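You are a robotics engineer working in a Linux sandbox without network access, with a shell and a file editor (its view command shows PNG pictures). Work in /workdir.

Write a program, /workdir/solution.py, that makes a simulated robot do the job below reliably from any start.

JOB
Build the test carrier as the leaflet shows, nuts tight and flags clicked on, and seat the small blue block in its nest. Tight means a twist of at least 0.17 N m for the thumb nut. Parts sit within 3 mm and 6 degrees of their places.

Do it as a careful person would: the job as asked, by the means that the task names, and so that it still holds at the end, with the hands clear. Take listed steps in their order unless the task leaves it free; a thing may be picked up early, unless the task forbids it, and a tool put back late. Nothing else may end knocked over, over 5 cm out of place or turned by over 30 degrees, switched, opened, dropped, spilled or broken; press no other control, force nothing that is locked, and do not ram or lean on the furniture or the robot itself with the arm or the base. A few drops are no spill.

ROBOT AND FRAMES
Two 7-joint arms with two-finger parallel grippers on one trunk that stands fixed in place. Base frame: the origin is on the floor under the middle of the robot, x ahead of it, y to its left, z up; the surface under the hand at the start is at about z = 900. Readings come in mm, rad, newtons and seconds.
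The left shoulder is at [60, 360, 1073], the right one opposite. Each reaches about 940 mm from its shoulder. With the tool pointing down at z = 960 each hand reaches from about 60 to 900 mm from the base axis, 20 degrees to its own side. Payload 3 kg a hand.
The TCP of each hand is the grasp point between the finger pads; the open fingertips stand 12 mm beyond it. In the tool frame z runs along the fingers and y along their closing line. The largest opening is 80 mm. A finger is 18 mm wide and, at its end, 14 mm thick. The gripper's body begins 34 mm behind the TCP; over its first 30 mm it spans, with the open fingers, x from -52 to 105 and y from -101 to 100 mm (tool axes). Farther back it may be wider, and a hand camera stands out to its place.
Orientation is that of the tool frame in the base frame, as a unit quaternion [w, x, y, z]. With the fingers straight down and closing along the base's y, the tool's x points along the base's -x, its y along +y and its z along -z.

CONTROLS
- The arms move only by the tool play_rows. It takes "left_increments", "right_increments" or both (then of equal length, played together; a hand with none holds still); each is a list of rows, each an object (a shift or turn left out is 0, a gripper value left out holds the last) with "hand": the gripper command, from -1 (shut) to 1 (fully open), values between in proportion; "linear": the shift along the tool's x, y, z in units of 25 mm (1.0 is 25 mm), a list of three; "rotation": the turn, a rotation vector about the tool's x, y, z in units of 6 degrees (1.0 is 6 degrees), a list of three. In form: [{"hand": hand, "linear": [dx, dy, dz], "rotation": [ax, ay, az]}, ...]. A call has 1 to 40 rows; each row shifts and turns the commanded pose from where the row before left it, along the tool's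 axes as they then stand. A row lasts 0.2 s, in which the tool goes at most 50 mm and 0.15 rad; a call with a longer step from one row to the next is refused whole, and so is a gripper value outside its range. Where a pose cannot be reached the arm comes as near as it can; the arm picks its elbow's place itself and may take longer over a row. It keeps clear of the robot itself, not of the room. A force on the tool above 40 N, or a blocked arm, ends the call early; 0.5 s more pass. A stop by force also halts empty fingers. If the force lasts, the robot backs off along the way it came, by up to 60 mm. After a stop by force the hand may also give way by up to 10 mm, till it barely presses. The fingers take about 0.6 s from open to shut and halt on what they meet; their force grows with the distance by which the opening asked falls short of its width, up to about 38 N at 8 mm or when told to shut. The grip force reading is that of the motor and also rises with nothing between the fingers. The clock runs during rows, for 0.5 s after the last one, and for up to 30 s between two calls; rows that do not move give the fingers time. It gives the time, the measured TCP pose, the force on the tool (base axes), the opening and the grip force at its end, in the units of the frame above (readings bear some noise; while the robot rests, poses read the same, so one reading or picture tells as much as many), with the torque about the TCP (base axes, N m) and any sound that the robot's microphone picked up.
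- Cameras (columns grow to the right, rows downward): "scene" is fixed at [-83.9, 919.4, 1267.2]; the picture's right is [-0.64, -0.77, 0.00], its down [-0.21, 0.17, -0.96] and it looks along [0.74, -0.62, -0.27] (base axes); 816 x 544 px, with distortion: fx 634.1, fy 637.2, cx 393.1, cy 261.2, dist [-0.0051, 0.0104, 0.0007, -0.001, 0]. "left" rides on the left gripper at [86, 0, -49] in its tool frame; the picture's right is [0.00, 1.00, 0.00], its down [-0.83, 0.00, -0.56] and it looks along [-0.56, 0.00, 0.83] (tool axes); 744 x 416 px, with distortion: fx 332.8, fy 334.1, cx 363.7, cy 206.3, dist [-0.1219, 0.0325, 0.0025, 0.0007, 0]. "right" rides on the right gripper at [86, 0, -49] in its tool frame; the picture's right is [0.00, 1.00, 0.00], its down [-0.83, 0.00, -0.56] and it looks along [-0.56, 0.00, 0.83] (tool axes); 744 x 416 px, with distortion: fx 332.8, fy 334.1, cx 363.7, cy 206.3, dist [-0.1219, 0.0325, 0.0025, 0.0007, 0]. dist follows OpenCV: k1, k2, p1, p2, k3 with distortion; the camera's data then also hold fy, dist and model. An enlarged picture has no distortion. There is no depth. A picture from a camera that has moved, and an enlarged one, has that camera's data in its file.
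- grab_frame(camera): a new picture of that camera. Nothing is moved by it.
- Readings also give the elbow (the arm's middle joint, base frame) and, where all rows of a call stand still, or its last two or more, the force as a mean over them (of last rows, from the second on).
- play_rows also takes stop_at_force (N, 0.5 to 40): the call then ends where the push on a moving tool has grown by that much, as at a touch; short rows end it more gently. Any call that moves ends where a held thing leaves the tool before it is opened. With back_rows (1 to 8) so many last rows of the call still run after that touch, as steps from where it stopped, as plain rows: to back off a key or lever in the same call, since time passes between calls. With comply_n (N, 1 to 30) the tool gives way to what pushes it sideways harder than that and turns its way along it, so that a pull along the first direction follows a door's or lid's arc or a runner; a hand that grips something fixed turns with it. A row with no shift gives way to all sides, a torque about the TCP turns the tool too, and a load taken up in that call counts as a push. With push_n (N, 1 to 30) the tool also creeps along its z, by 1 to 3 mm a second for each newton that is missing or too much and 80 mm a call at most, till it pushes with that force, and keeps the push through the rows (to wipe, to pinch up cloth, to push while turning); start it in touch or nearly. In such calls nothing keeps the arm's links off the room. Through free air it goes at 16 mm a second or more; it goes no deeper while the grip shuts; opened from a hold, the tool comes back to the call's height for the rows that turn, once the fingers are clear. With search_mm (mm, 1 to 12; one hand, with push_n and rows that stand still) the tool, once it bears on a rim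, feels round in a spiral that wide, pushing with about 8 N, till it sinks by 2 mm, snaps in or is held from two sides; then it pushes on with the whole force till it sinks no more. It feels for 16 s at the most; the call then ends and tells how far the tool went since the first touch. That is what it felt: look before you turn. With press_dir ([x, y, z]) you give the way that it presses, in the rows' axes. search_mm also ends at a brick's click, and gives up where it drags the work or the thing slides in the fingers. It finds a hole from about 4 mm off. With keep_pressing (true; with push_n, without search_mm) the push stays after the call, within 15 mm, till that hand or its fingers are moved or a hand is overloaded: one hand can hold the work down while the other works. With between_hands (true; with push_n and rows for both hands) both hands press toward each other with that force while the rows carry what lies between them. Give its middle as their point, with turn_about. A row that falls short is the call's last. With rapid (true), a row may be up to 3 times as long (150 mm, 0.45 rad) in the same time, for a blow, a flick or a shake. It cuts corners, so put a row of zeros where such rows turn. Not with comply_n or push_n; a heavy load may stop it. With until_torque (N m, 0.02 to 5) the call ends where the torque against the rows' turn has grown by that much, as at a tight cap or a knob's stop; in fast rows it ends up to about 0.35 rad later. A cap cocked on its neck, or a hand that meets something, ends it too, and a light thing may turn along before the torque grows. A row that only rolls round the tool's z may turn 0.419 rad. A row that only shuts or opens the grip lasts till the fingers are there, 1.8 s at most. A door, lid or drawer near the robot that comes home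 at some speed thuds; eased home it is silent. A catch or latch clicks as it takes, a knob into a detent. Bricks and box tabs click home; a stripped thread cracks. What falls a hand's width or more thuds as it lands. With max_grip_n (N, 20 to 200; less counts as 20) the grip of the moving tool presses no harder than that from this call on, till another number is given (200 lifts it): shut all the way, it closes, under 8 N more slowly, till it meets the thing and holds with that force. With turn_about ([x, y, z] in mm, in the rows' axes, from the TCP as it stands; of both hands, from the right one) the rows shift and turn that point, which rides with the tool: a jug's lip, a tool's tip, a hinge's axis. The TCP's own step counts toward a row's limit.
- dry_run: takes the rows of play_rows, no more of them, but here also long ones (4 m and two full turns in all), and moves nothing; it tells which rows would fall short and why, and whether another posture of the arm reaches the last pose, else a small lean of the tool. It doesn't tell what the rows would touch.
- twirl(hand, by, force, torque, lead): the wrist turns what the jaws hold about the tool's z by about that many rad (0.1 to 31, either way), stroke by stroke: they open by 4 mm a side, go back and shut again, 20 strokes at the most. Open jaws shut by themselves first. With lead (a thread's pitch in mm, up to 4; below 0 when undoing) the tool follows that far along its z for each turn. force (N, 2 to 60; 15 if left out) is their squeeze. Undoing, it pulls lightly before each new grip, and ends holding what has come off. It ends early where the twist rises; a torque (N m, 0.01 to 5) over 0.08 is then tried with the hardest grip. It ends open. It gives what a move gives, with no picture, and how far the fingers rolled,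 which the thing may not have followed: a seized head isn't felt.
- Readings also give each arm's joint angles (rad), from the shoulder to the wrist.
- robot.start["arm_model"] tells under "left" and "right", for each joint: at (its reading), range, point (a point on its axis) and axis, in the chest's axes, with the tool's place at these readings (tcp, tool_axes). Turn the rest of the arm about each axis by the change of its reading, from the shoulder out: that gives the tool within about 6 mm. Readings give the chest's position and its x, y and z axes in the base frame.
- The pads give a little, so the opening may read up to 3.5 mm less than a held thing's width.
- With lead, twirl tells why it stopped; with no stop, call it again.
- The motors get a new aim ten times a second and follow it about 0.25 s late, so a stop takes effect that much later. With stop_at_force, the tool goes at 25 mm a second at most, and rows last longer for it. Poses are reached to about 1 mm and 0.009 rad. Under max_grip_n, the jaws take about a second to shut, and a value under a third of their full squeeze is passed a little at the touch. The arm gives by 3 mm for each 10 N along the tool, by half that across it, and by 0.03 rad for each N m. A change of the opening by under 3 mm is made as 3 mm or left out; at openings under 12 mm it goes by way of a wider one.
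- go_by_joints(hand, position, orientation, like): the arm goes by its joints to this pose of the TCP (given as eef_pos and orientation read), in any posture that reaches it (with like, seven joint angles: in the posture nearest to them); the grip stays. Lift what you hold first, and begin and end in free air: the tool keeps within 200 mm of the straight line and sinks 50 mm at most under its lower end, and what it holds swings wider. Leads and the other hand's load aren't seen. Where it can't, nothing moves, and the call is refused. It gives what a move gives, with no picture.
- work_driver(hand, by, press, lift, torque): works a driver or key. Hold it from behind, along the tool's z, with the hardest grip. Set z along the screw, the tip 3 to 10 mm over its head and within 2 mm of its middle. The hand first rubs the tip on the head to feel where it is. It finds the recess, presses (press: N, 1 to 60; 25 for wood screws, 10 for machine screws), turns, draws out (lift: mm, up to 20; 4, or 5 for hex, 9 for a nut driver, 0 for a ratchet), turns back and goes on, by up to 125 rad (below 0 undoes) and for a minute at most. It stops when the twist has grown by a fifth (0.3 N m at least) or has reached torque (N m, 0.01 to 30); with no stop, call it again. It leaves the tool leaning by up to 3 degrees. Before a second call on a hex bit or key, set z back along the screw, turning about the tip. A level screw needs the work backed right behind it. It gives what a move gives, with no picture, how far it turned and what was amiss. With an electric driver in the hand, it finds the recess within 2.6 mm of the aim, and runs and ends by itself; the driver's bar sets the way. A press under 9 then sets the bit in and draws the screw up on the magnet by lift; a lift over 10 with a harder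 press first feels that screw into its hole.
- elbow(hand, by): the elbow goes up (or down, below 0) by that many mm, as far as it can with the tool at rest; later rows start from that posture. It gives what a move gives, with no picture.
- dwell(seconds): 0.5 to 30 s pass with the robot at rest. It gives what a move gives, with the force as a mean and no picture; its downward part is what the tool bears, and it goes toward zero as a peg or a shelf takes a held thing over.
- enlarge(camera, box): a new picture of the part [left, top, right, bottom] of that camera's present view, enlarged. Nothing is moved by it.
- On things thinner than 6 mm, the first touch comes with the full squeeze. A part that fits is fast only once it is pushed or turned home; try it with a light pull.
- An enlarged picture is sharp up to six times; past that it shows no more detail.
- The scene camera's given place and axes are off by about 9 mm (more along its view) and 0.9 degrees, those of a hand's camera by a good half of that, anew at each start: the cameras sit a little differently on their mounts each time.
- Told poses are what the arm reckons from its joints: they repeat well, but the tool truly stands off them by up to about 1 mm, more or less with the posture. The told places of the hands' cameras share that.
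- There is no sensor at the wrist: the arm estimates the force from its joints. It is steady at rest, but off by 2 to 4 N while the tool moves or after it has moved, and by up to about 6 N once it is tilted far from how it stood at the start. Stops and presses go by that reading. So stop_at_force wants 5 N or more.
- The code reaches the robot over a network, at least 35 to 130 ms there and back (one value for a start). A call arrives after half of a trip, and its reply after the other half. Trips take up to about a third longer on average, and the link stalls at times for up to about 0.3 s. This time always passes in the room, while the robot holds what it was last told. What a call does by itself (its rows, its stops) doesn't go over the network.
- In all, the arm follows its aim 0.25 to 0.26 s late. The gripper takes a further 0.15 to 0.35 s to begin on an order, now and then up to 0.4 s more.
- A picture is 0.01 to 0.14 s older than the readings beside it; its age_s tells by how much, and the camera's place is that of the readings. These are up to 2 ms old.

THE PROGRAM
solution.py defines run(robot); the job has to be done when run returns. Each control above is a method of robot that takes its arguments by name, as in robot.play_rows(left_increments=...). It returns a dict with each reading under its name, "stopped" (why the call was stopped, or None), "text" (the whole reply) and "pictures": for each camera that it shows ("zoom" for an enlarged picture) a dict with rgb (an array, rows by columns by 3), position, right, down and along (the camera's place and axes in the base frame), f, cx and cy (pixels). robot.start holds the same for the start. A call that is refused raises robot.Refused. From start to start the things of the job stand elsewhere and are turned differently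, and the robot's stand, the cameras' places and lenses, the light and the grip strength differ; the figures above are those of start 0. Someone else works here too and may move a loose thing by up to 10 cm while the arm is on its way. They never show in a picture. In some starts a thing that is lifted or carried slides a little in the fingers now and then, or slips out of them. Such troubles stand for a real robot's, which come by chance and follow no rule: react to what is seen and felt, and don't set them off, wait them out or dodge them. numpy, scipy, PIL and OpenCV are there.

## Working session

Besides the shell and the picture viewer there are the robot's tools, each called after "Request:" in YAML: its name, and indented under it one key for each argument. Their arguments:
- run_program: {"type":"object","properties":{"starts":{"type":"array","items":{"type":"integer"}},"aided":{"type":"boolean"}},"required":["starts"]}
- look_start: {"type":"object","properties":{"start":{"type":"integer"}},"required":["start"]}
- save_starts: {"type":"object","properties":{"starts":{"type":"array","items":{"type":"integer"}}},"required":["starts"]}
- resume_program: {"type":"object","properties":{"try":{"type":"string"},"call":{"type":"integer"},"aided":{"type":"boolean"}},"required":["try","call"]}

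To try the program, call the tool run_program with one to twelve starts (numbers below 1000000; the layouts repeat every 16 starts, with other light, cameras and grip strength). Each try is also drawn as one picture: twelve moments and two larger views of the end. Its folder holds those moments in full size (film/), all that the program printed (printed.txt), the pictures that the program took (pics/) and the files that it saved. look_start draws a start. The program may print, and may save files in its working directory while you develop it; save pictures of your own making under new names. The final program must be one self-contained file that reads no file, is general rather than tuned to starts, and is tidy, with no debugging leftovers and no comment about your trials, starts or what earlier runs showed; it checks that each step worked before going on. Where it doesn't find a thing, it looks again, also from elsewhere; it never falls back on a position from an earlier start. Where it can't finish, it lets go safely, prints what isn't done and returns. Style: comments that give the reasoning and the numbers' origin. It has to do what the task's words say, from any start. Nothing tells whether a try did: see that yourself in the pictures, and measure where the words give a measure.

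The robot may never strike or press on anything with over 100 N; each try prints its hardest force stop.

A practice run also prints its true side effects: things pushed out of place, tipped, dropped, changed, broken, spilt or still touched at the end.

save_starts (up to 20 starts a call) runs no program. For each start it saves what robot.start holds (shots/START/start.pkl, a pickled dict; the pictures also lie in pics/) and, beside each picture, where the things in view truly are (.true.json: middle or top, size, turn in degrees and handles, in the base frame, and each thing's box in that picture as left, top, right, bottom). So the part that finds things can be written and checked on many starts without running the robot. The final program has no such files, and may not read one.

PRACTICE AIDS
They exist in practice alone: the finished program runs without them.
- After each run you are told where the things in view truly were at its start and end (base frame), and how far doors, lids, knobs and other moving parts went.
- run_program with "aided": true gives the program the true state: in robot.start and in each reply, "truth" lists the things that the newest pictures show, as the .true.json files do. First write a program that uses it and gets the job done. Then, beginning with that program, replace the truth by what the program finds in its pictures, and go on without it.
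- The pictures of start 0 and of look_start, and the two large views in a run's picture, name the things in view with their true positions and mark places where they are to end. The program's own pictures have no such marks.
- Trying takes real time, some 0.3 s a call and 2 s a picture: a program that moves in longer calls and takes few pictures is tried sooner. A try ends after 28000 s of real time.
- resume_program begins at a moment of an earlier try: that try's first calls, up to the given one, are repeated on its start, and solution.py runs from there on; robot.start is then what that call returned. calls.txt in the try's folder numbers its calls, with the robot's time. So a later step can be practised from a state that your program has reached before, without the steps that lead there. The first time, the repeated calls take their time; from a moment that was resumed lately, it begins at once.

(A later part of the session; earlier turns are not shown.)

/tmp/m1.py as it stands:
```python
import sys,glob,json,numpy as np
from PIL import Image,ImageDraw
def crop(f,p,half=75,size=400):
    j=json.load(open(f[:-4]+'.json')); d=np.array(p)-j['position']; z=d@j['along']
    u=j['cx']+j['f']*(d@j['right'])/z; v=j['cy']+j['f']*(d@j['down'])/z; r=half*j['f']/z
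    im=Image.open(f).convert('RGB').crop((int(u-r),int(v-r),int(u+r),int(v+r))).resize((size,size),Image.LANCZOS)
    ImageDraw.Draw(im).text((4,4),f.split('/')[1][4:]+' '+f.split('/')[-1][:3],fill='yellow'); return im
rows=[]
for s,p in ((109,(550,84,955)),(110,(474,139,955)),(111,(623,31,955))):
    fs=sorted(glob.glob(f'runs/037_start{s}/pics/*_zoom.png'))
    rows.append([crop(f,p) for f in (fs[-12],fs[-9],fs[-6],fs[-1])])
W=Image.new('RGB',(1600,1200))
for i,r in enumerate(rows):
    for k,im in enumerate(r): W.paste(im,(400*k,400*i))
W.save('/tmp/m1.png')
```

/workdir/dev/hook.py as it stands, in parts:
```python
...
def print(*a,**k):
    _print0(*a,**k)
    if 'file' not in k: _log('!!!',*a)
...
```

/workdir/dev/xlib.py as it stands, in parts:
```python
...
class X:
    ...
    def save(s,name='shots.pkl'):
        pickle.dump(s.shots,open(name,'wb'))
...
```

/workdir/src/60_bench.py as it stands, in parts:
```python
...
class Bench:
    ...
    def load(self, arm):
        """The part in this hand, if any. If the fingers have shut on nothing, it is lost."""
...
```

View /tmp/m1.png

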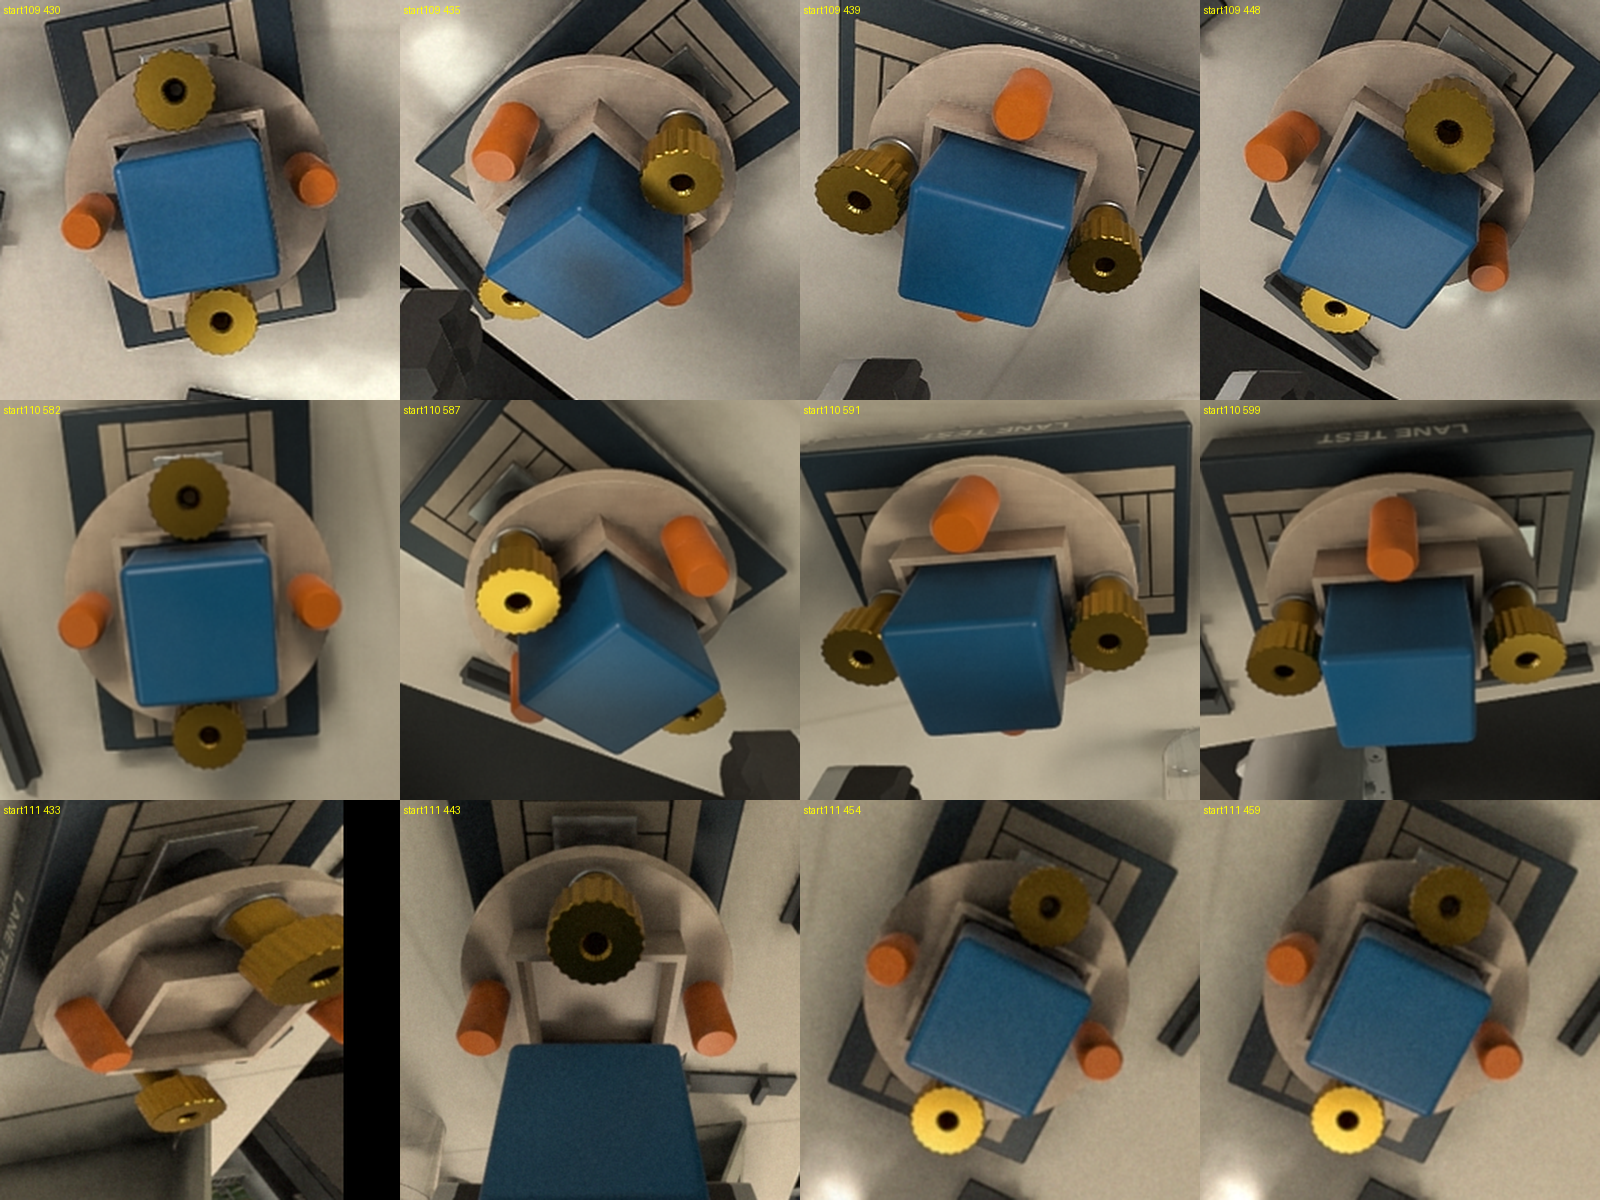

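```bash
cd /workdir && export OMP_NUM_THREADS=1 && cat > /tmp/m2.py <<'E'
exec(open('/tmp/m1.py').read().split('rows=[]')[0])
rows=[]
for s,p in ((110,(474,139,940)),(111,(623,31,940))):
    fs=[]
    for f in sorted(glob.glob(f'runs/037_start{s}/pics/*_zoom.png')):
        j=json.load(open(f[:-4]+'.json')); d=np.array(p)-j['position']; z=d@j['along']
        if 95<int(f.split('/')[-1][:3])<230 and z>0 and np.linalg.norm(d)<230 and z/np.linalg.norm(d)>0.85: fs.append(f)
    print(s,[f[-12:-9] for f in fs])
    rows.append([crop(f,p,75,266) for f in fs[:12]])
W=Image.new('RGB',(1600,1066))
for i,r in enumerate(rows):
    for k,im in enumerate(r): W.paste(im,(266*(k%6),266*(2*i+k//6)))
W.save('/tmp/m2.png')
E
python /tmp/m2.py
```

```text
110 ['096', '113', '146', '157', '172', '180', '186', '190', '193', '201', '204', '211', '224']
111 ['101', '117', '129', '145', '157', '170', '178', '184', '188', '191', '199', '201', '209', '211', '213', '215', '228']
```

View /tmp/m2.png

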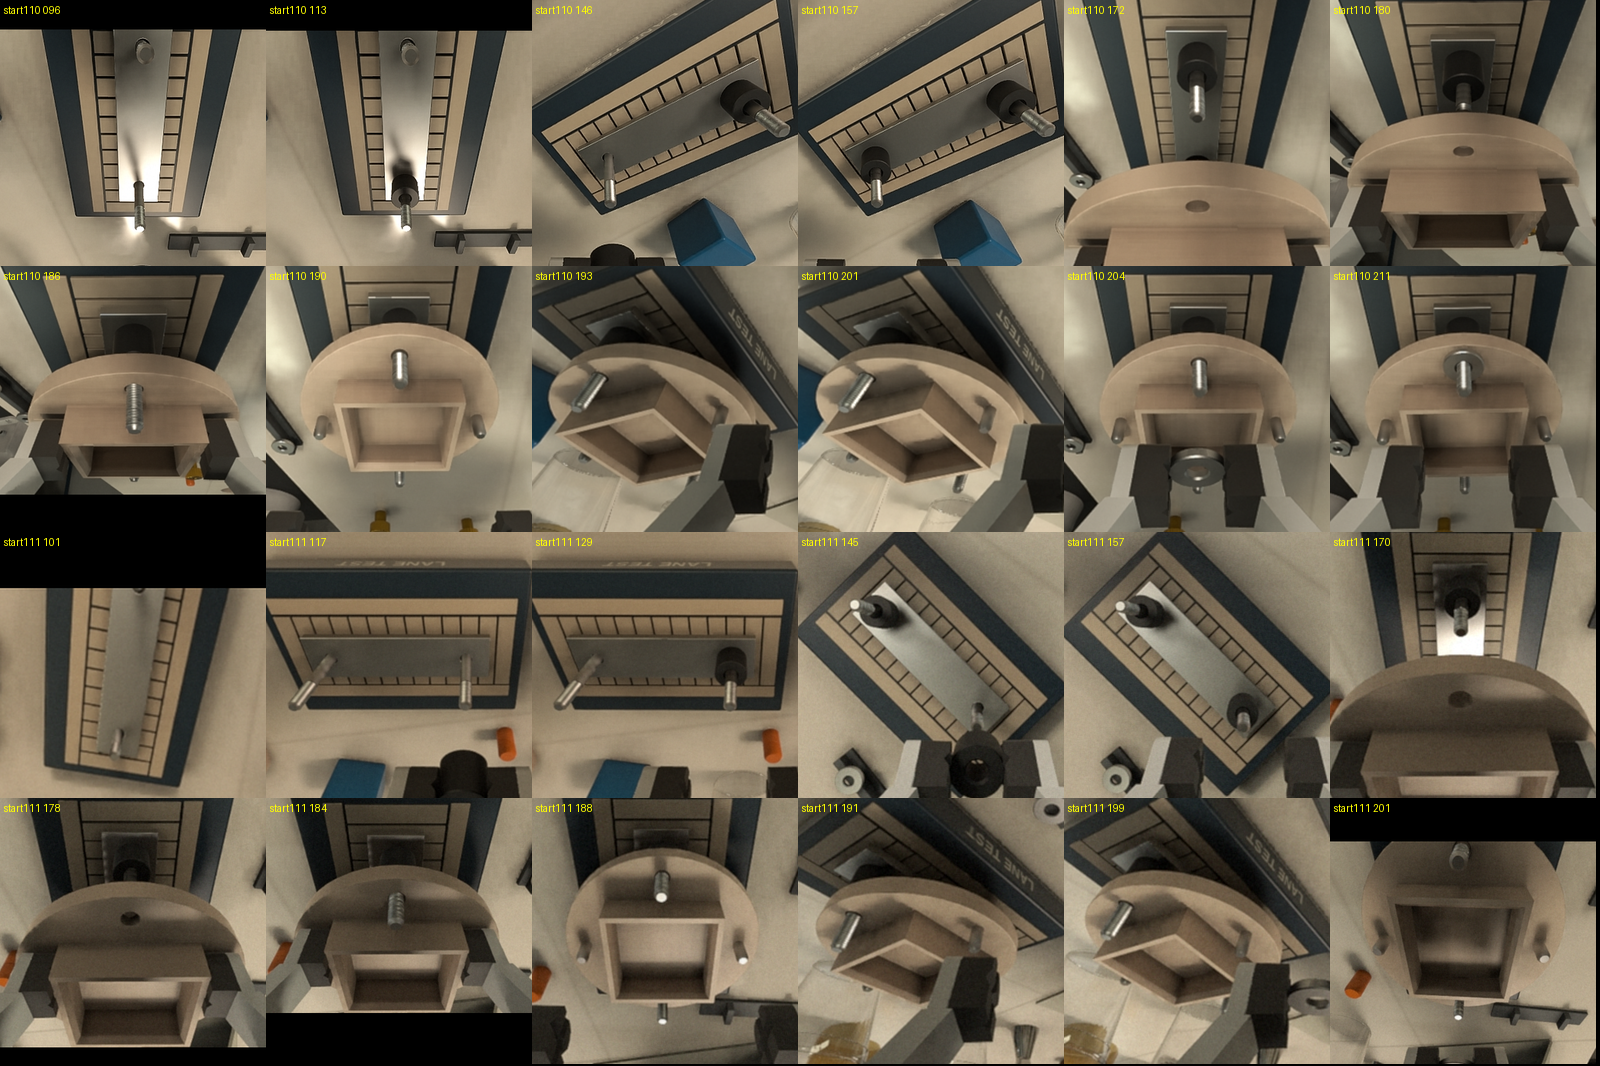

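```bash
cd /workdir && cat > solution.py <<'E'
def run(robot):
    print('STOPPED:', robot.start.get('stopped'))
    print(robot.start['text'][:1200])
E
```

```text
(no output)
```

Request:
resume_program:
  try: "runs/037_start106"
  call: 267
  aided: true

```text
start 106: the program ran to its end; ended at 549 s after 0 calls; force stops 1, the hardest at 40 N; side effects: none; picture: runs/038_start106/film.png
truly, at the start (base frame, mm): belt jig middle [672.0, 73.0, 935.0], turned 86.0 degrees; belt bracket middle [560.0, 248.0, 915.0], turned -27.0 degrees; carrier puck middle [574.0, -92.0, 912.0], turned 78.0 degrees; spacer middle [730.0, 183.0, 908.0], turned 86.0 degrees; washer middle [562.0, 168.0, 914.0], turned -93.0 degrees; spacer middle [845.0, 72.0, 908.0], turned 154.0 degrees; washer middle [559.0, 114.0, 914.0], turned -93.0 degrees; small block middle [769.0, 38.0, 922.0], turned -11.0 degrees; thumb nut middle [642.0, -204.0, 913.0], turned 8.0 degrees; sensor flag middle [720.0, -37.0, 913.0], turned -110.0 degrees; thumb nut middle [672.0, -48.0, 913.0], turned -14.0 degrees; sensor flag middle [552.0, 56.0, 913.0], turned -61.0 degrees; parts rest middle [560.0, 248.0, 906.0], turned -27.0 degrees; parts rest middle [560.0, 141.0, 906.0], turned -3.0 degrees; carrier leaflet middle [629.0, 528.0, 1033.0], turned -90.0 degrees; plastic cup middle [800.0, 270.0, 938.0], turned -90.0 degrees
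truly, at the end (base frame, mm): belt jig middle [672.0, 74.0, 935.0], turned 87.0 degrees; belt bracket middle [672.0, 74.0, 926.0], turned -93.0 degrees; carrier puck middle [672.0, 74.0, 957.0], turned 86.0 degrees; spacer middle [674.0, 113.0, 937.0], turned 98.0 degrees; washer middle [669.0, 34.0, 955.0], turned -93.0 degrees; spacer middle [670.0, 33.0, 937.0], turned 150.0 degrees; washer middle [675.0, 113.0, 955.0], turned -111.0 degrees; small block middle [769.0, 38.0, 922.0], turned -11.0 degrees; thumb nut middle [670.0, 34.0, 975.0], turned 91.0 degrees; sensor flag middle [720.0, -37.0, 913.0], turned -110.0 degrees; thumb nut middle [675.0, 114.0, 970.0], turned -25.0 degrees; sensor flag middle [552.0, 56.0, 913.0], turned -61.0 degrees; parts rest middle [560.0, 141.0, 906.0], turned -3.0 degrees; plastic cup middle [810.0, 150.0, 938.0], turned -90.0 degrees; parts rest middle [560.0, 248.0, 906.0], turned -27.0 degrees; plastic cup middle [800.0, 270.0, 938.0], turned -90.0 degrees
truly, parts that move: main switch turns from 0 (shut) to 90 (open) degrees: 0 at the start, 0 to 0 on the way, 0 at the end; sugar syrup pump slides from 0 (shut) to 13 (open) mm: -0 at the start, -0 to -0 on the way, -0 at the end
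STOPPED: None
clock: 549.3
left_eef_pos: [338.8, 519.4, 1249.7]
left_orientation: [0.002, -0.002, 1.0, 0.0]
left_ft_force: [0.9, 1.7, -0.4]
left_mean force: [0.94, 1.73, -0.34]
left_wrist_torque: [-0.15, 0.09, 0.07]
left_width: 79.9
left_finger_force: 0.1
left_joint angles: [-0.51, -0.73, -0.007, 2.272, -0.002, 1.595, -0.511]
left_elbow: [-69.9, 288.0, 1364.0]
right_eef_pos: [669.8, 33.3, 989.3]
right_orientation: [-0.004, 0.55, 0.835, 0.0]
right_ft_force: [-1.1, -1.2, -0.7]
right_mean force: [-1.16, -1.13, -0.78]
right_wrist_torque: [0.13, -0.17, 0.0]
right_width: 32.6
right_finger_force: 0.2
right_joint angles: [0.658, 0.639, -0.119, 1.356, 0.086, 1.152, 1.695]
right_elbow: [266.9, -212.0, 1278.0]
right joints allow a turn about the tool's z of: [0.524, -5.76]
chest position: [0.2, -0.1, 1073.1]
chest axes: [[1.0, 0.0, 0.0], [0.0, 1.0, 0.0], [0.0, 0.0, 1.0]]
stops so far: 1, the hardest at 40 N
```

Request:
resume_program:
  try: "runs/037_start106"
  call: 193
  aided: true

```text
start 106: the program ran to its end; ended at 379 s after 0 calls; force stops 1, the hardest at 40 N; side effects: none; picture: runs/039_start106/film.png
truly, at the start (base frame, mm): belt jig middle [672.0, 73.0, 935.0], turned 86.0 degrees; belt bracket middle [560.0, 248.0, 915.0], turned -27.0 degrees; carrier puck middle [574.0, -92.0, 912.0], turned 78.0 degrees; spacer middle [730.0, 183.0, 908.0], turned 86.0 degrees; washer middle [562.0, 168.0, 914.0], turned -93.0 degrees; spacer middle [845.0, 72.0, 908.0], turned 154.0 degrees; washer middle [559.0, 114.0, 914.0], turned -93.0 degrees; small block middle [769.0, 38.0, 922.0], turned -11.0 degrees; thumb nut middle [642.0, -204.0, 913.0], turned 8.0 degrees; sensor flag middle [720.0, -37.0, 913.0], turned -110.0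 degrees; thumb nut middle [672.0, -48.0, 913.0], turned -14.0 degrees; sensor flag middle [552.0, 56.0, 913.0], turned -61.0 degrees; parts rest middle [560.0, 248.0, 906.0], turned -27.0 degrees; parts rest middle [560.0, 141.0, 906.0], turned -3.0 degrees; carrier leaflet middle [629.0, 528.0, 1033.0], turned -90.0 degrees; plastic cup middle [800.0, 270.0, 938.0], turned -90.0 degrees
truly, at the end (base frame, mm): belt jig middle [672.0, 73.0, 935.0], turned 86.0 degrees; belt bracket middle [672.0, 73.0, 926.0], turned -93.0 degrees; carrier puck middle [672.0, 74.0, 957.0], turned 86.0 degrees; spacer middle [674.0, 113.0, 937.0], turned 97.0 degrees; washer middle [669.0, 33.0, 955.0], turned -94.0 degrees; spacer middle [670.0, 33.0, 937.0], turned 150.0 degrees; washer middle [675.0, 113.0, 955.0], turned -111.0 degrees; small block middle [769.0, 38.0, 922.0], turned -11.0 degrees; thumb nut middle [642.0, -204.0, 913.0], turned 8.0 degrees; sensor flag middle [720.0, -37.0, 913.0], turned -110.0 degrees; thumb nut middle [675.0, 113.0, 976.0], turned -2.0 degrees; sensor flag middle [552.0, 56.0, 913.0], turned -61.0 degrees; plastic cup middle [810.0, 150.0, 938.0], turned -90.0 degrees; parts rest middle [560.0, 141.0, 906.0], turned -3.0 degrees; parts rest middle [560.0, 248.0, 906.0], turned -27.0 degrees; plastic cup middle [800.0, 270.0, 938.0], turned -90.0 degrees
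truly, parts that move: main switch turns from 0 (shut) to 90 (open) degrees: 0 at the start, 0 to 0 on the way, 0 at the end; sugar syrup pump slides from 0 (shut) to 13 (open) mm: -0 at the start, -0 to -0 on the way, -0 at the end
STOPPED: None
0.88 times; it has an f, cx and cy of its own
```

```bash
cd /workdir && cp /tmp/solution_clean_037.py solution.py && python - <<'E'
for s in (106,104,105,107,109):
    L=[l.split() for l in open(f'runs/037_start{s}/calls.txt')]
    t=[0]+[float(l[1]) for l in L]
    out=''
    for i,l in enumerate(L[:196]):
        if i<31: continue
        out+= f'|{i+1}| ' if l[3]=='enlarge' else f'{t[i+1]-t[i]:.1f} '
    print(s,out,'\n')
E
grep -h -i "stops so far\|above 40\|force on the tool" runs/03[26]*/log.txt | cut -c1-200 | sort | uniq -c | head
```

```text
106 6.7 |33| 14.0 |35| 1.4 3.7 |38| 1.3 1.4 1.8 4.4 |43| 3.1 |45| 1.5 |47| 1.5 1.8 1.3 0.8 5.4 5.5 1.4 |55| 1.2 5.4 5.5 1.4 |60| 0.8 1.2 1.9 |64| 3.8 |66| 1.4 4.2 |69| 1.3 1.4 1.3 5.0 |74| 1.7 |76| 1.9 1.3 1.6 1.4 5.5 5.4 2.1 1.3 2.0 |86| 11.9 |88| 1.4 4.6 |91| 1.3 1.4 1.1 5.2 |96| 2.2 |98| 2.0 1.2 1.6 1.5 5.4 5.5 2.0 1.1 2.0 |108| 2.0 |110| 1.3 4.3 |113| 1.3 1.4 1.7 5.1 |118| 2.3 |120| 2.3 1.2 0.8 5.5 5.5 1.4 |127| 1.7 5.5 5.5 1.4 |132| 1.0 1.1 1.8 |136| 12.9 |138| 1.4 3.6 |141| 1.3 1.5 1.2 4.4 |146| 1.7 |148| 2.0 1.3 1.6 1.1 1.0 1.6 |155| 2.0 |157| 1.3 3.7 |160| 1.3 1.4 1.3 4.4 |165| 2.2 |167| 1.9 1.2 1.6 1.1 1.2 1.7 |174| 2.5 |176| 1.3 4.3 |179| 1.3 1.4 1.3 5.0 |184| 2.2 |186| 2.0 1.2 1.7 1.0 1.1 1.6 |193| 6.9 |195| 2.2  

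104 3.3 |33| 21.7 |35| 1.2 3.6 |38| 1.2 1.3 1.7 4.4 |43| 2.8 |45| 1.8 1.2 0.7 5.4 5.4 1.3 |52| 1.2 5.3 5.4 1.3 |57| 1.7 1.2 1.9 |61| 5.7 |63| 1.3 4.2 |66| 1.2 1.3 1.2 5.0 |71| 1.9 |73| 1.9 1.2 1.5 1.4 5.4 5.3 1.6 0.9 2.0 |83| 2.1 |85| 1.4 4.1 |88| 1.2 1.3 1.2 5.0 |93| 1.7 |95| 1.8 1.2 1.5 1.4 5.4 5.3 1.7 1.2 1.9 |105| 5.3 |107| 1.2 4.1 |110| 1.2 1.4 1.6 5.0 |115| 2.5 |117| 2.2 1.2 0.7 5.4 5.4 1.3 |124| 1.5 5.4 5.4 1.3 |129| 1.1 1.2 1.7 |133| 3.2 |135| 1.2 3.6 |138| 1.2 1.3 1.4 4.3 |143| 2.1 |145| 1.8 1.2 1.5 1.0 1.1 1.6 |152| 1.7 |154| 1.2 3.6 |157| 1.2 1.3 1.2 4.4 |162| 2.1 |164| 1.8 1.2 1.6 0.7 1.2 1.6 |171| 14.8 |173| 1.3 4.1 |176| 1.2 1.4 1.1 5.0 |181| 1.8 |183| 2.1 1.1 1.6 1.0 1.2 1.5 |190| 2.6 |192| 2.2 1.2 0.9 3.6  

105 3.2 |33| 23.5 7.6 |36| 1.3 3.5 |39| 1.2 1.4 1.1 4.4 |44| 5.4 |46| 1.8 1.2 0.7 5.4 5.4 1.4 |53| 1.2 5.4 5.4 1.3 |58| 1.0 1.0 1.7 |62| 2.7 |64| 1.3 4.2 |67| 1.2 1.4 1.2 4.9 |72| 2.7 |74| 1.8 1.2 1.7 0.8 5.4 5.4 1.4 5.3 5.4 1.6 1.4 2.0 |87| 3.1 |89| 1.2 4.2 |92| 1.2 1.4 1.4 4.9 |97| 2.7 |99| 1.9 1.2 1.6 0.8 5.4 5.3 1.5 5.4 5.3 1.6 1.6 1.9 |112| 3.3 |114| 1.3 4.1 |117| 1.2 1.4 1.9 5.0 |122| 3.9 |124| 2.3 1.2 0.8 5.4 5.3 1.4 |131| 1.5 5.4 5.3 1.4 |136| 0.9 1.0 1.8 |140| 14.6 |142| 1.3 3.6 |145| 1.2 1.4 1.2 4.3 |150| 1.9 |152| 1.8 1.2 1.6 1.0 1.1 1.6 |159| 2.0 |161| 1.3 3.6 |164| 1.2 1.4 1.2 4.3 |169| 1.8 |171| 1.8 1.2 1.6 1.0 0.9 1.6 |178| 4.8 5.2 |181| 1.2 4.2 |184| 1.2 1.4 1.2 4.9 |189| 2.6 |191| 1.8 1.2 1.6 1.4 0.9  

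107 2.8 |33| 23.4 |35| 1.5 3.6 |38| 1.2 1.4 1.7 4.5 |43| 3.1 |45| 1.8 1.2 0.8 5.4 5.4 1.5 |52| 1.4 5.5 5.4 1.4 |57| 1.3 1.2 1.8 |61| 3.4 |63| 1.3 4.2 |66| 1.2 1.4 1.2 5.1 |71| 2.3 |73| 2.1 1.2 1.6 1.4 5.4 5.4 1.8 1.2 2.0 |83| 2.7 |85| 1.8 4.2 |88| 1.3 1.4 1.0 5.0 |93| 1.9 |95| 1.9 1.2 1.6 1.5 5.4 5.4 2.0 1.0 2.0 |105| 4.1 |107| 1.2 4.3 |110| 1.2 1.4 1.7 5.0 |115| 2.6 |117| 2.2 1.2 0.8 5.4 5.5 1.4 |124| 1.3 5.4 5.4 1.4 |129| 1.3 1.5 1.8 |133| 16.0 |135| 2.4 3.6 |138| 1.2 1.4 1.2 4.4 |143| 2.2 |145| 1.8 1.3 1.6 1.0 1.2 1.7 |152| 2.2 |154| 1.5 3.6 |157| 1.2 1.5 1.2 4.4 |162| 1.6 |164| 1.9 1.2 1.6 1.0 1.0 1.7 |171| 2.6 |173| 1.3 4.2 |176| 1.3 1.4 1.4 5.0 |181| 2.9 |183| 2.0 1.2 1.6 1.2 1.4 1.6 |190| 5.8 |192| 2.3 1.2 1.2 3.6  

109 5.1 |33| 17.7 7.5 |36| 1.3 3.6 |39| 1.2 1.4 1.7 4.4 |44| 1.8 |46| 1.8 1.2 0.8 5.4 5.3 1.4 |53| 1.2 5.4 5.4 1.3 |58| 1.7 1.5 1.7 |62| 2.1 |64| 1.4 4.2 |67| 1.2 1.4 1.1 5.0 |72| 1.9 |74| 2.0 1.2 1.5 1.4 5.4 5.4 1.8 1.2 1.9 |84| 4.3 |86| 1.3 4.1 |89| 1.2 1.4 1.2 5.0 |94| 2.4 |96| 1.9 1.1 1.6 1.4 5.4 5.3 1.6 1.0 2.0 |106| 2.5 |108| 1.2 4.2 |111| 1.5 1.4 2.0 5.0 |116| 4.3 |118| 2.3 1.1 0.8 5.4 5.4 1.4 |125| 1.6 5.4 5.4 1.4 |130| 1.3 1.5 1.8 |134| 12.3 |136| 2.0 3.6 |139| 1.2 1.4 1.2 4.4 |144| 2.5 |146| 1.9 1.2 1.6 0.9 1.2 1.6 |153| 4.6 |155| 1.2 3.6 |158| 1.2 1.4 1.5 4.4 |163| 3.1 |165| 1.9 1.2 1.6 1.0 1.1 1.6 |172| 2.4 |174| 1.2 4.2 |177| 1.2 1.4 1.2 5.0 |182| 2.3 |184| 1.8 1.2 1.6 1.0 1.0 1.5 |191| 8.0 |193| 2.3 1.2 1.1  

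      1   #101 t203 l play_ n5 stop6 [694.9 181.1 985.6 -30.2  -0.7  -0.7] F [0.4, 0.5, 3.3] w 17.0 J [-0.1, 0.4, 0.4] sw 37 (4s) stopped in row 5 (left hand): the force on the tool changed by as much as was 
      1   #106 t225 r play_ n6 stop10 [529.8 -31.8 952.4  -4.9 -12.7   0.3] F [-3.9, -4.4, -0.7] w 17.1 J [0.0, 0.2, 0.6] sw 29 (5s) stopped in row 6 (right hand): the force on the tool changed by as much as 
      1   #151 t312 l play_ n5 stop6 [674.8 115.5 978.2 -26.9 -15.4   1.5] F [0.8, -1.4, 0.1] w 17.3 J [-0.1, 0.4, 0.5] sw 45 (3s) stopped in row 5 (left hand): the force on the tool changed by as much as was
      1   #155 t340 r play_ n5 stop6 [629.7  70.7 975.5  -1.2  -4.8  -3.6] F [-1.5, -1.2, 1.7] w 16.7 J [0.3, 0.6, 0.4] sw 46 (5s) stopped in row 5 (right hand): the force on the tool changed by as much as wa
      1   #167 t318 l play_ n5 stop6 [693.6 180.7 975.7 -15.2  -0.9  -0.8] F [-1.5, 0.3, 0.8] w 16.4 J [0.2, 0.4, 0.1] sw 7 (4s) stopped in row 5 (left hand): the force on the tool changed by as much as was a
      1   #170 t339 l play_ n5 stop6 [606.6 150.2 977.3 -21.5  -1.4  -0.5] F [1.5, 0.9, -0.1] w 16.7 J [0.1, 0.2, 0.3] sw 19 (6s) stopped in row 5 (left hand): the force on the tool changed by as much as was 
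      1   #172 t348 l play_ n5 stop6 [467.2  99.9 975.6 -23.   -0.6   1.6] F [-0.6, 1.7, 0.5] w 16.8 J [-0.1, -0.1, 0.7] sw 18 (5s) stopped in row 5 (left hand): the force on the tool changed by as much as wa
      1   #173 t342 l play_ n5 stop6 [693.9 181.3 976.1 -14.9  -0.9   0.5] F [-3.2, 0.1, 2.4] w 16.3 J [-0.0, 0.4, 0.3] sw 34 (4s) stopped in row 5 (left hand): the force on the tool changed by as much as was
      1   #183 t372 l play_ n5 stop6 [531.2 134.5 977.1 -20.5  -1.    0.8] F [2.3, 1.1, 3.0] w 16.8 J [0.3, 0.0, 0.2] sw 2 (5s) stopped in row 5 (left hand): the force on the tool changed by as much as was as
      1   #188 t380 r play_ n2 stop10 [603.8 113.6 987.9 -11.2  -0.5   0.2] F [0.5, 2.5, 0.1] w 24.3 J [0.2, 0.8, 0.7] sw 85 (3s) stopped in row 2 (right hand): the force on the tool changed by as much as was
```

```bash
cd /workdir && cat > solution.py <<'E'
def run(robot):
    print('STOPPED:', robot.start.get('stopped'))
    print(robot.start['text'][:1200])
E
```

```text
(no output)
```

Request:
resume_program:
  try: "runs/037_start106"
  call: 63
  aided: true

```text
start 106: the program ran to its end; ended at 136 s after 0 calls; force stops 0; side effects: none; picture: runs/040_start106/film.png
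truly, at the start (base frame, mm): belt jig middle [672.0, 73.0, 935.0], turned 86.0 degrees; belt bracket middle [560.0, 248.0, 915.0], turned -27.0 degrees; carrier puck middle [574.0, -92.0, 912.0], turned 78.0 degrees; spacer middle [730.0, 183.0, 908.0], turned 86.0 degrees; washer middle [562.0, 168.0, 914.0], turned -93.0 degrees; spacer middle [845.0, 72.0, 908.0], turned 154.0 degrees; washer middle [559.0, 114.0, 914.0], turned -93.0 degrees; small block middle [769.0, 38.0, 922.0], turned -11.0 degrees; thumb nut middle [642.0, -204.0, 913.0], turned 8.0 degrees; sensor flag middle [720.0, -37.0, 913.0], turned -110.0 degrees; thumb nut middle [672.0, -48.0, 913.0], turned -14.0 degrees; sensor flag middle [552.0, 56.0, 913.0], turned -61.0 degrees; parts rest middle [560.0, 248.0, 906.0], turned -27.0 degrees; parts rest middle [560.0, 141.0, 906.0], turned -3.0 degrees; carrier leaflet middle [629.0, 528.0, 1033.0], turned -90.0 degrees; plastic cup middle [800.0, 270.0, 938.0], turned -90.0 degrees
truly, at the end (base frame, mm): belt jig middle [672.0, 73.0, 935.0], turned 86.0 degrees; belt bracket middle [672.0, 73.0, 926.0], turned -94.0 degrees; carrier puck middle [574.0, -92.0, 912.0], turned 78.0 degrees; spacer middle [730.0, 183.0, 908.0], turned 86.0 degrees; washer middle [562.0, 168.0, 914.0], turned -93.0 degrees; spacer middle [845.0, 72.0, 908.0], turned 154.0 degrees; washer middle [559.0, 114.0, 914.0], turned -93.0 degrees; small block middle [769.0, 38.0, 922.0], turned -11.0 degrees; thumb nut middle [642.0, -204.0, 913.0], turned 8.0 degrees; sensor flag middle [720.0, -37.0, 913.0], turned -110.0 degrees; thumb nut middle [672.0, -48.0, 913.0], turned -14.0 degrees; sensor flag middle [552.0, 56.0, 913.0], turned -61.0 degrees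; parts rest middle [560.0, 141.0, 906.0], turned -3.0 degrees; plastic cup middle [810.0, 150.0, 938.0], turned -90.0 degrees; parts rest middle [560.0, 248.0, 906.0], turned -27.0 degrees; plastic cup middle [800.0, 270.0, 938.0], turned -90.0 degrees
truly, parts that move: main switch turns from 0 (shut) to 90 (open) degrees: 0 at the start, 0 to 0 on the way, 0 at the end
STOPPED: None
clock: 135.5
left_eef_pos: [670.5, 47.5, 1006.0]
left_orientation: [-0.271, 0.672, 0.63, 0.281]
left_ft_force: [0.1, -1.7, 0.6]
left_mean force: [0.02, -1.67, 0.91]
left_wrist_torque: [0.23, 0.08, -0.15]
left_width: 37.7
left_finger_force: 0.1
left_joint angles: [0.579, 0.84, 0.152, 1.033, -0.735, 1.794, -0.895]
left_elbow: [296.1, 191.0, 1223.0]
right_eef_pos: [341.0, -520.1, 1250.4]
right_orientation: [-0.001, 0.0, 1.0, -0.001]
right_ft_force: [-1.5, -0.5, -1.2]
right_mean force: [-1.5, -0.29, -1.06]
right_wrist_torque: [0.18, -0.15, -0.12]
right_width: 79.9
right_finger_force: 0.0
right_joint angles: [-0.295, -0.73, -0.143, 2.264, -0.098, 1.604, -0.405]
right_elbow: [-87.0, -327.9, 1363.3]
left joints allow a turn about the tool's z of: [2.793, -3.142]
chest position: [0.2, -0.1, 1073.1]
chest axes: [[1.0, 0.0, 0.0], [0.0, 1.0, 0.0], [0.0, 0.0, 1.0]]
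```

Request:
resume_program:
  try: "runs/037_start106"
  call: 135
  aided: true

```text
start 106: the program ran to its end; ended at 286 s after 0 calls; force stops 1, the hardest at 40 N; side effects: none; picture: runs/041_start106/film.png
truly, at the start (base frame, mm): belt jig middle [672.0, 73.0, 935.0], turned 86.0 degrees; belt bracket middle [560.0, 248.0, 915.0], turned -27.0 degrees; carrier puck middle [574.0, -92.0, 912.0], turned 78.0 degrees; spacer middle [730.0, 183.0, 908.0], turned 86.0 degrees; washer middle [562.0, 168.0, 914.0], turned -93.0 degrees; spacer middle [845.0, 72.0, 908.0], turned 154.0 degrees; washer middle [559.0, 114.0, 914.0], turned -93.0 degrees; small block middle [769.0, 38.0, 922.0], turned -11.0 degrees; thumb nut middle [642.0, -204.0, 913.0], turned 8.0 degrees; sensor flag middle [720.0, -37.0, 913.0], turned -110.0 degrees; thumb nut middle [672.0, -48.0, 913.0], turned -14.0 degrees; sensor flag middle [552.0, 56.0, 913.0], turned -61.0 degrees; parts rest middle [560.0, 248.0, 906.0], turned -27.0 degrees; parts rest middle [560.0, 141.0, 906.0], turned -3.0 degrees; carrier leaflet middle [629.0, 528.0, 1033.0], turned -90.0 degrees; plastic cup middle [800.0, 270.0, 938.0], turned -90.0 degrees
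truly, at the end (base frame, mm): belt jig middle [672.0, 73.0, 935.0], turned 86.0 degrees; belt bracket middle [672.0, 73.0, 926.0], turned -94.0 degrees; carrier puck middle [672.0, 73.0, 957.0], turned 86.0 degrees; spacer middle [675.0, 113.0, 937.0], turned 97.0 degrees; washer middle [562.0, 168.0, 914.0], turned -93.0 degrees; spacer middle [670.0, 33.0, 937.0], turned 150.0 degrees; washer middle [559.0, 114.0, 914.0], turned -93.0 degrees; small block middle [769.0, 38.0, 922.0], turned -11.0 degrees; thumb nut middle [642.0, -204.0, 913.0], turned 8.0 degrees; sensor flag middle [720.0, -37.0, 913.0], turned -110.0 degrees; thumb nut middle [672.0, -48.0, 913.0], turned -14.0 degrees; sensor flag middle [552.0, 56.0, 913.0], turned -61.0 degrees; parts rest middle [560.0, 141.0, 906.0], turned -3.0 degrees; plastic cup middle [810.0, 150.0, 938.0], turned -90.0 degrees; parts rest middle [560.0, 248.0, 906.0], turned -27.0 degrees; plastic cup middle [800.0, 270.0, 938.0], turned -90.0 degrees
truly, parts that move: sugar syrup pump slides from 0 (shut) to 13 (open) mm: -0 at the start, -0 to -0 on the way, -0 at the end; main switch turns from 0 (shut) to 90 (open) degrees: 0 at the start, 0 to 0 on the way, 0 at the end; first lane key slides from 0 (shut) to 5 (open) mm: -0 at the start, -0 to -0 on the way, -0 at the end
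STOPPED: None
clock: 285.5
left_eef_pos: [673.5, 90.3, 1023.2]
left_orientation: [-0.006, 0.73, 0.683, 0.004]
left_ft_force: [0.1, 1.2, 2.2]
left_mean force: [0.0, 1.03, 2.33]
left_wrist_torque: [-0.15, 0.03, 0.11]
left_width: 63.6
left_finger_force: 0.1
left_joint angles: [0.147, 0.436, 0.321, 1.613, -0.161, 1.126, -1.126]
left_elbow: [258.1, 304.0, 1326.0]
right_eef_pos: [340.9, -520.1, 1250.4]
right_orientation: [-0.001, 0.0, 1.0, -0.001]
right_ft_force: [-0.7, 0.1, 0.1]
right_mean force: [-0.66, 0.1, 0.21]
right_wrist_torque: [0.11, -0.14, 0.13]
right_width: 79.9
right_finger_force: 0.0
right_joint angles: [-0.293, -0.73, -0.143, 2.264, -0.098, 1.604, -0.405]
right_elbow: [-87.0, -327.9, 1363.3]
left joints allow a turn about the tool's z of: [2.793, -3.316]
chest position: [0.2, -0.1, 1073.1]
chest axes: [[1.0, 0.0, 0.0], [0.0, 1.0, 0.0], [0.0, 0.0, 1.0]]
stops so far: 1, the hardest at 40 N
```

Request:
resume_program:
  try: "runs/037_start106"
  call: 94
  aided: true

```text
start 106: the program ran to its end; ended at 201 s after 0 calls; force stops 1, the hardest at 40 N; side effects: tc spacer1 is still touched; picture: runs/042_start106/film.png
truly, at the start (base frame, mm): belt jig middle [672.0, 73.0, 935.0], turned 86.0 degrees; belt bracket middle [560.0, 248.0, 915.0], turned -27.0 degrees; carrier puck middle [574.0, -92.0, 912.0], turned 78.0 degrees; spacer middle [730.0, 183.0, 908.0], turned 86.0 degrees; washer middle [562.0, 168.0, 914.0], turned -93.0 degrees; spacer middle [845.0, 72.0, 908.0], turned 154.0 degrees; washer middle [559.0, 114.0, 914.0], turned -93.0 degrees; small block middle [769.0, 38.0, 922.0], turned -11.0 degrees; thumb nut middle [642.0, -204.0, 913.0], turned 8.0 degrees; sensor flag middle [720.0, -37.0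, 913.0], turned -110.0 degrees; thumb nut middle [672.0, -48.0, 913.0], turned -14.0 degrees; sensor flag middle [552.0, 56.0, 913.0], turned -61.0 degrees; parts rest middle [560.0, 248.0, 906.0], turned -27.0 degrees; parts rest middle [560.0, 141.0, 906.0], turned -3.0 degrees; carrier leaflet middle [629.0, 528.0, 1033.0], turned -90.0 degrees; plastic cup middle [800.0, 270.0, 938.0], turned -90.0 degrees
truly, at the end (base frame, mm): belt jig middle [672.0, 73.0, 935.0], turned 86.0 degrees; belt bracket middle [672.0, 73.0, 926.0], turned -94.0 degrees; carrier puck middle [574.0, -92.0, 912.0], turned 78.0 degrees; spacer middle [675.0, 113.0, 937.0], turned 97.0 degrees; washer middle [562.0, 168.0, 914.0], turned -93.0 degrees; spacer middle [846.0, 71.0, 909.0], turned 154.0 degrees; washer middle [559.0, 114.0, 914.0], turned -93.0 degrees; small block middle [769.0, 38.0, 922.0], turned -11.0 degrees; thumb nut middle [642.0, -204.0, 913.0], turned 8.0 degrees; sensor flag middle [720.0, -37.0, 913.0], turned -110.0 degrees; thumb nut middle [672.0, -48.0, 913.0], turned -14.0 degrees; sensor flag middle [552.0, 56.0, 913.0], turned -61.0 degrees; plastic cup middle [810.0, 150.0, 938.0], turned -90.0 degrees; plastic cup middle [800.0, 270.0, 938.0], turned -90.0 degrees; sugar syrup bottle middle [1040.0, 250.0, 992.0], turned -90.0 degrees; parts rest middle [560.0, 141.0, 906.0], turned -3.0 degrees
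truly, parts that move: sugar syrup pump slides from 0 (shut) to 13 (open) mm: -0 at the start, -0 to -0 on the way, -0 at the end
STOPPED: stopped in row 1 (left hand): the force on the tool passed its limit at 40 N (the readings are from after the stop); the commanded pose is now the measured one
clock: 200.7
left_eef_pos: [842.6, 68.7, 922.6]
left_orientation: [0.007, 0.844, 0.517, 0.142]
left_ft_force: [-1.7, 0.9, 1.1]
left_mean force: [-2.12, 0.8, 2.26]
left_wrist_torque: [-0.12, -0.06, 0.05]
left_width: 16.6
left_finger_force: 43.3
left_joint angles: [0.3, 1.129, 0.239, 0.735, -0.48, 1.143, -1.489]
left_elbow: [360.1, 247.0, 1136.0]
right_eef_pos: [341.0, -520.1, 1250.4]
right_orientation: [-0.001, 0.0, 1.0, -0.001]
right_ft_force: [-0.4, -0.6, -0.9]
right_mean force: [-0.79, -0.85, -1.16]
right_wrist_torque: [0.24, -0.11, -0.09]
right_width: 79.9
right_finger_force: 0.0
right_joint angles: [-0.295, -0.73, -0.143, 2.264, -0.098, 1.604, -0.405]
right_elbow: [-87.0, -327.9, 1363.3]
left joints allow a turn about the tool's z of: [2.094, -3.665]
chest position: [0.2, -0.1, 1073.1]
chest axes: [[1.0, 0.0, 0.0], [0.0, 1.0, 0.0], [0.0, 0.0, 1.0]]
stops so far: 1, the hardest at 40 N
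stopped in row 1 (left hand): the force on the tool passed its limit at 40 N (the readings are from after the stop); the commanded pose is now the measured one
```

```bash
cd /workdir && cp /tmp/solution_clean_037.py solution.py && export OMP_NUM_THREADS=1
python - <<'E'
import glob,json,numpy as np
for f in sorted(glob.glob('runs/037_start114/pics/*_zoom.json'))[14:50]:
    j=json.load(open(f)); p=np.array(j['position']); a=np.array(j['along']); s=p+a*(908-p[2])/a[2]
    print(f[-13:-10],p.round(),s[:2].round())
E
```

```text
046 [ 535.  209. 1082.] [499. 210.]
050 [ 536.  210. 1012.] [514. 210.]
056 [ 532.  211. 1082.] [496. 211.]
058 [ 532.   38. 1082.] [540.  77.]
068 [ 533.   39. 1048.] [537.  68.]
074 [ 531.   38. 1030.] [537.  64.]
079 [ 532.   39. 1082.] [539.  77.]
082 [ 698.  108. 1097.] [665. 108.]
085 [ 700.  109. 1013.] [681. 109.]
089 [ 718.  113. 1182.] [649. 114.]
091 [ 649.  -69. 1156.] [650. 100.]
094 [ 474.   59. 1157.] [636. 102.]
098 [ 698.  125. 1099.] [665. 115.]
102 [ 699.  124. 1015.] [680. 119.]
105 [ 709.  124. 1185.] [642. 106.]
107 [ 664.  172. 1184.] [646. 105.]
110 [ 588.  144. 1186.] [648. 109.]
114 [ 697.  132. 1086.] [655. 111.]
118 [ 697.  133. 1003.] [675. 121.]
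121 [ 706.  150. 1182.] [647. 116.]
123 [ 710.   76. 1182.] [650. 110.]
125 [ 648.  -68. 1156.] [649. 100.]
128 [ 699.  109. 1096.] [665. 109.]
131 [ 699.  109. 1012.] [680. 109.]
137 [ 700.  109. 1097.] [666. 110.]
139 [ 598.   81. 1096.] [563.  86.]
150 [ 600.   80. 1095.] [563.  86.]
152 [ 763. -132. 1062.] [671. -80.]
155 [ 763. -132.  977.] [ 722. -109.]
161 [ 764. -133. 1063.] [673. -80.]
163 [ 609.   -3. 1061.] [505.  15.]
174 [ 609.   -3. 1062.] [506.  16.]
176 [ 509. -232. 1068.] [ 540. -127.]
180 [ 509. -232.  985.] [ 524. -181.]
185 [ 510. -231. 1069.] [ 540. -126.]
187 [ 513.  -48. 1069.] [533.  59.]
```

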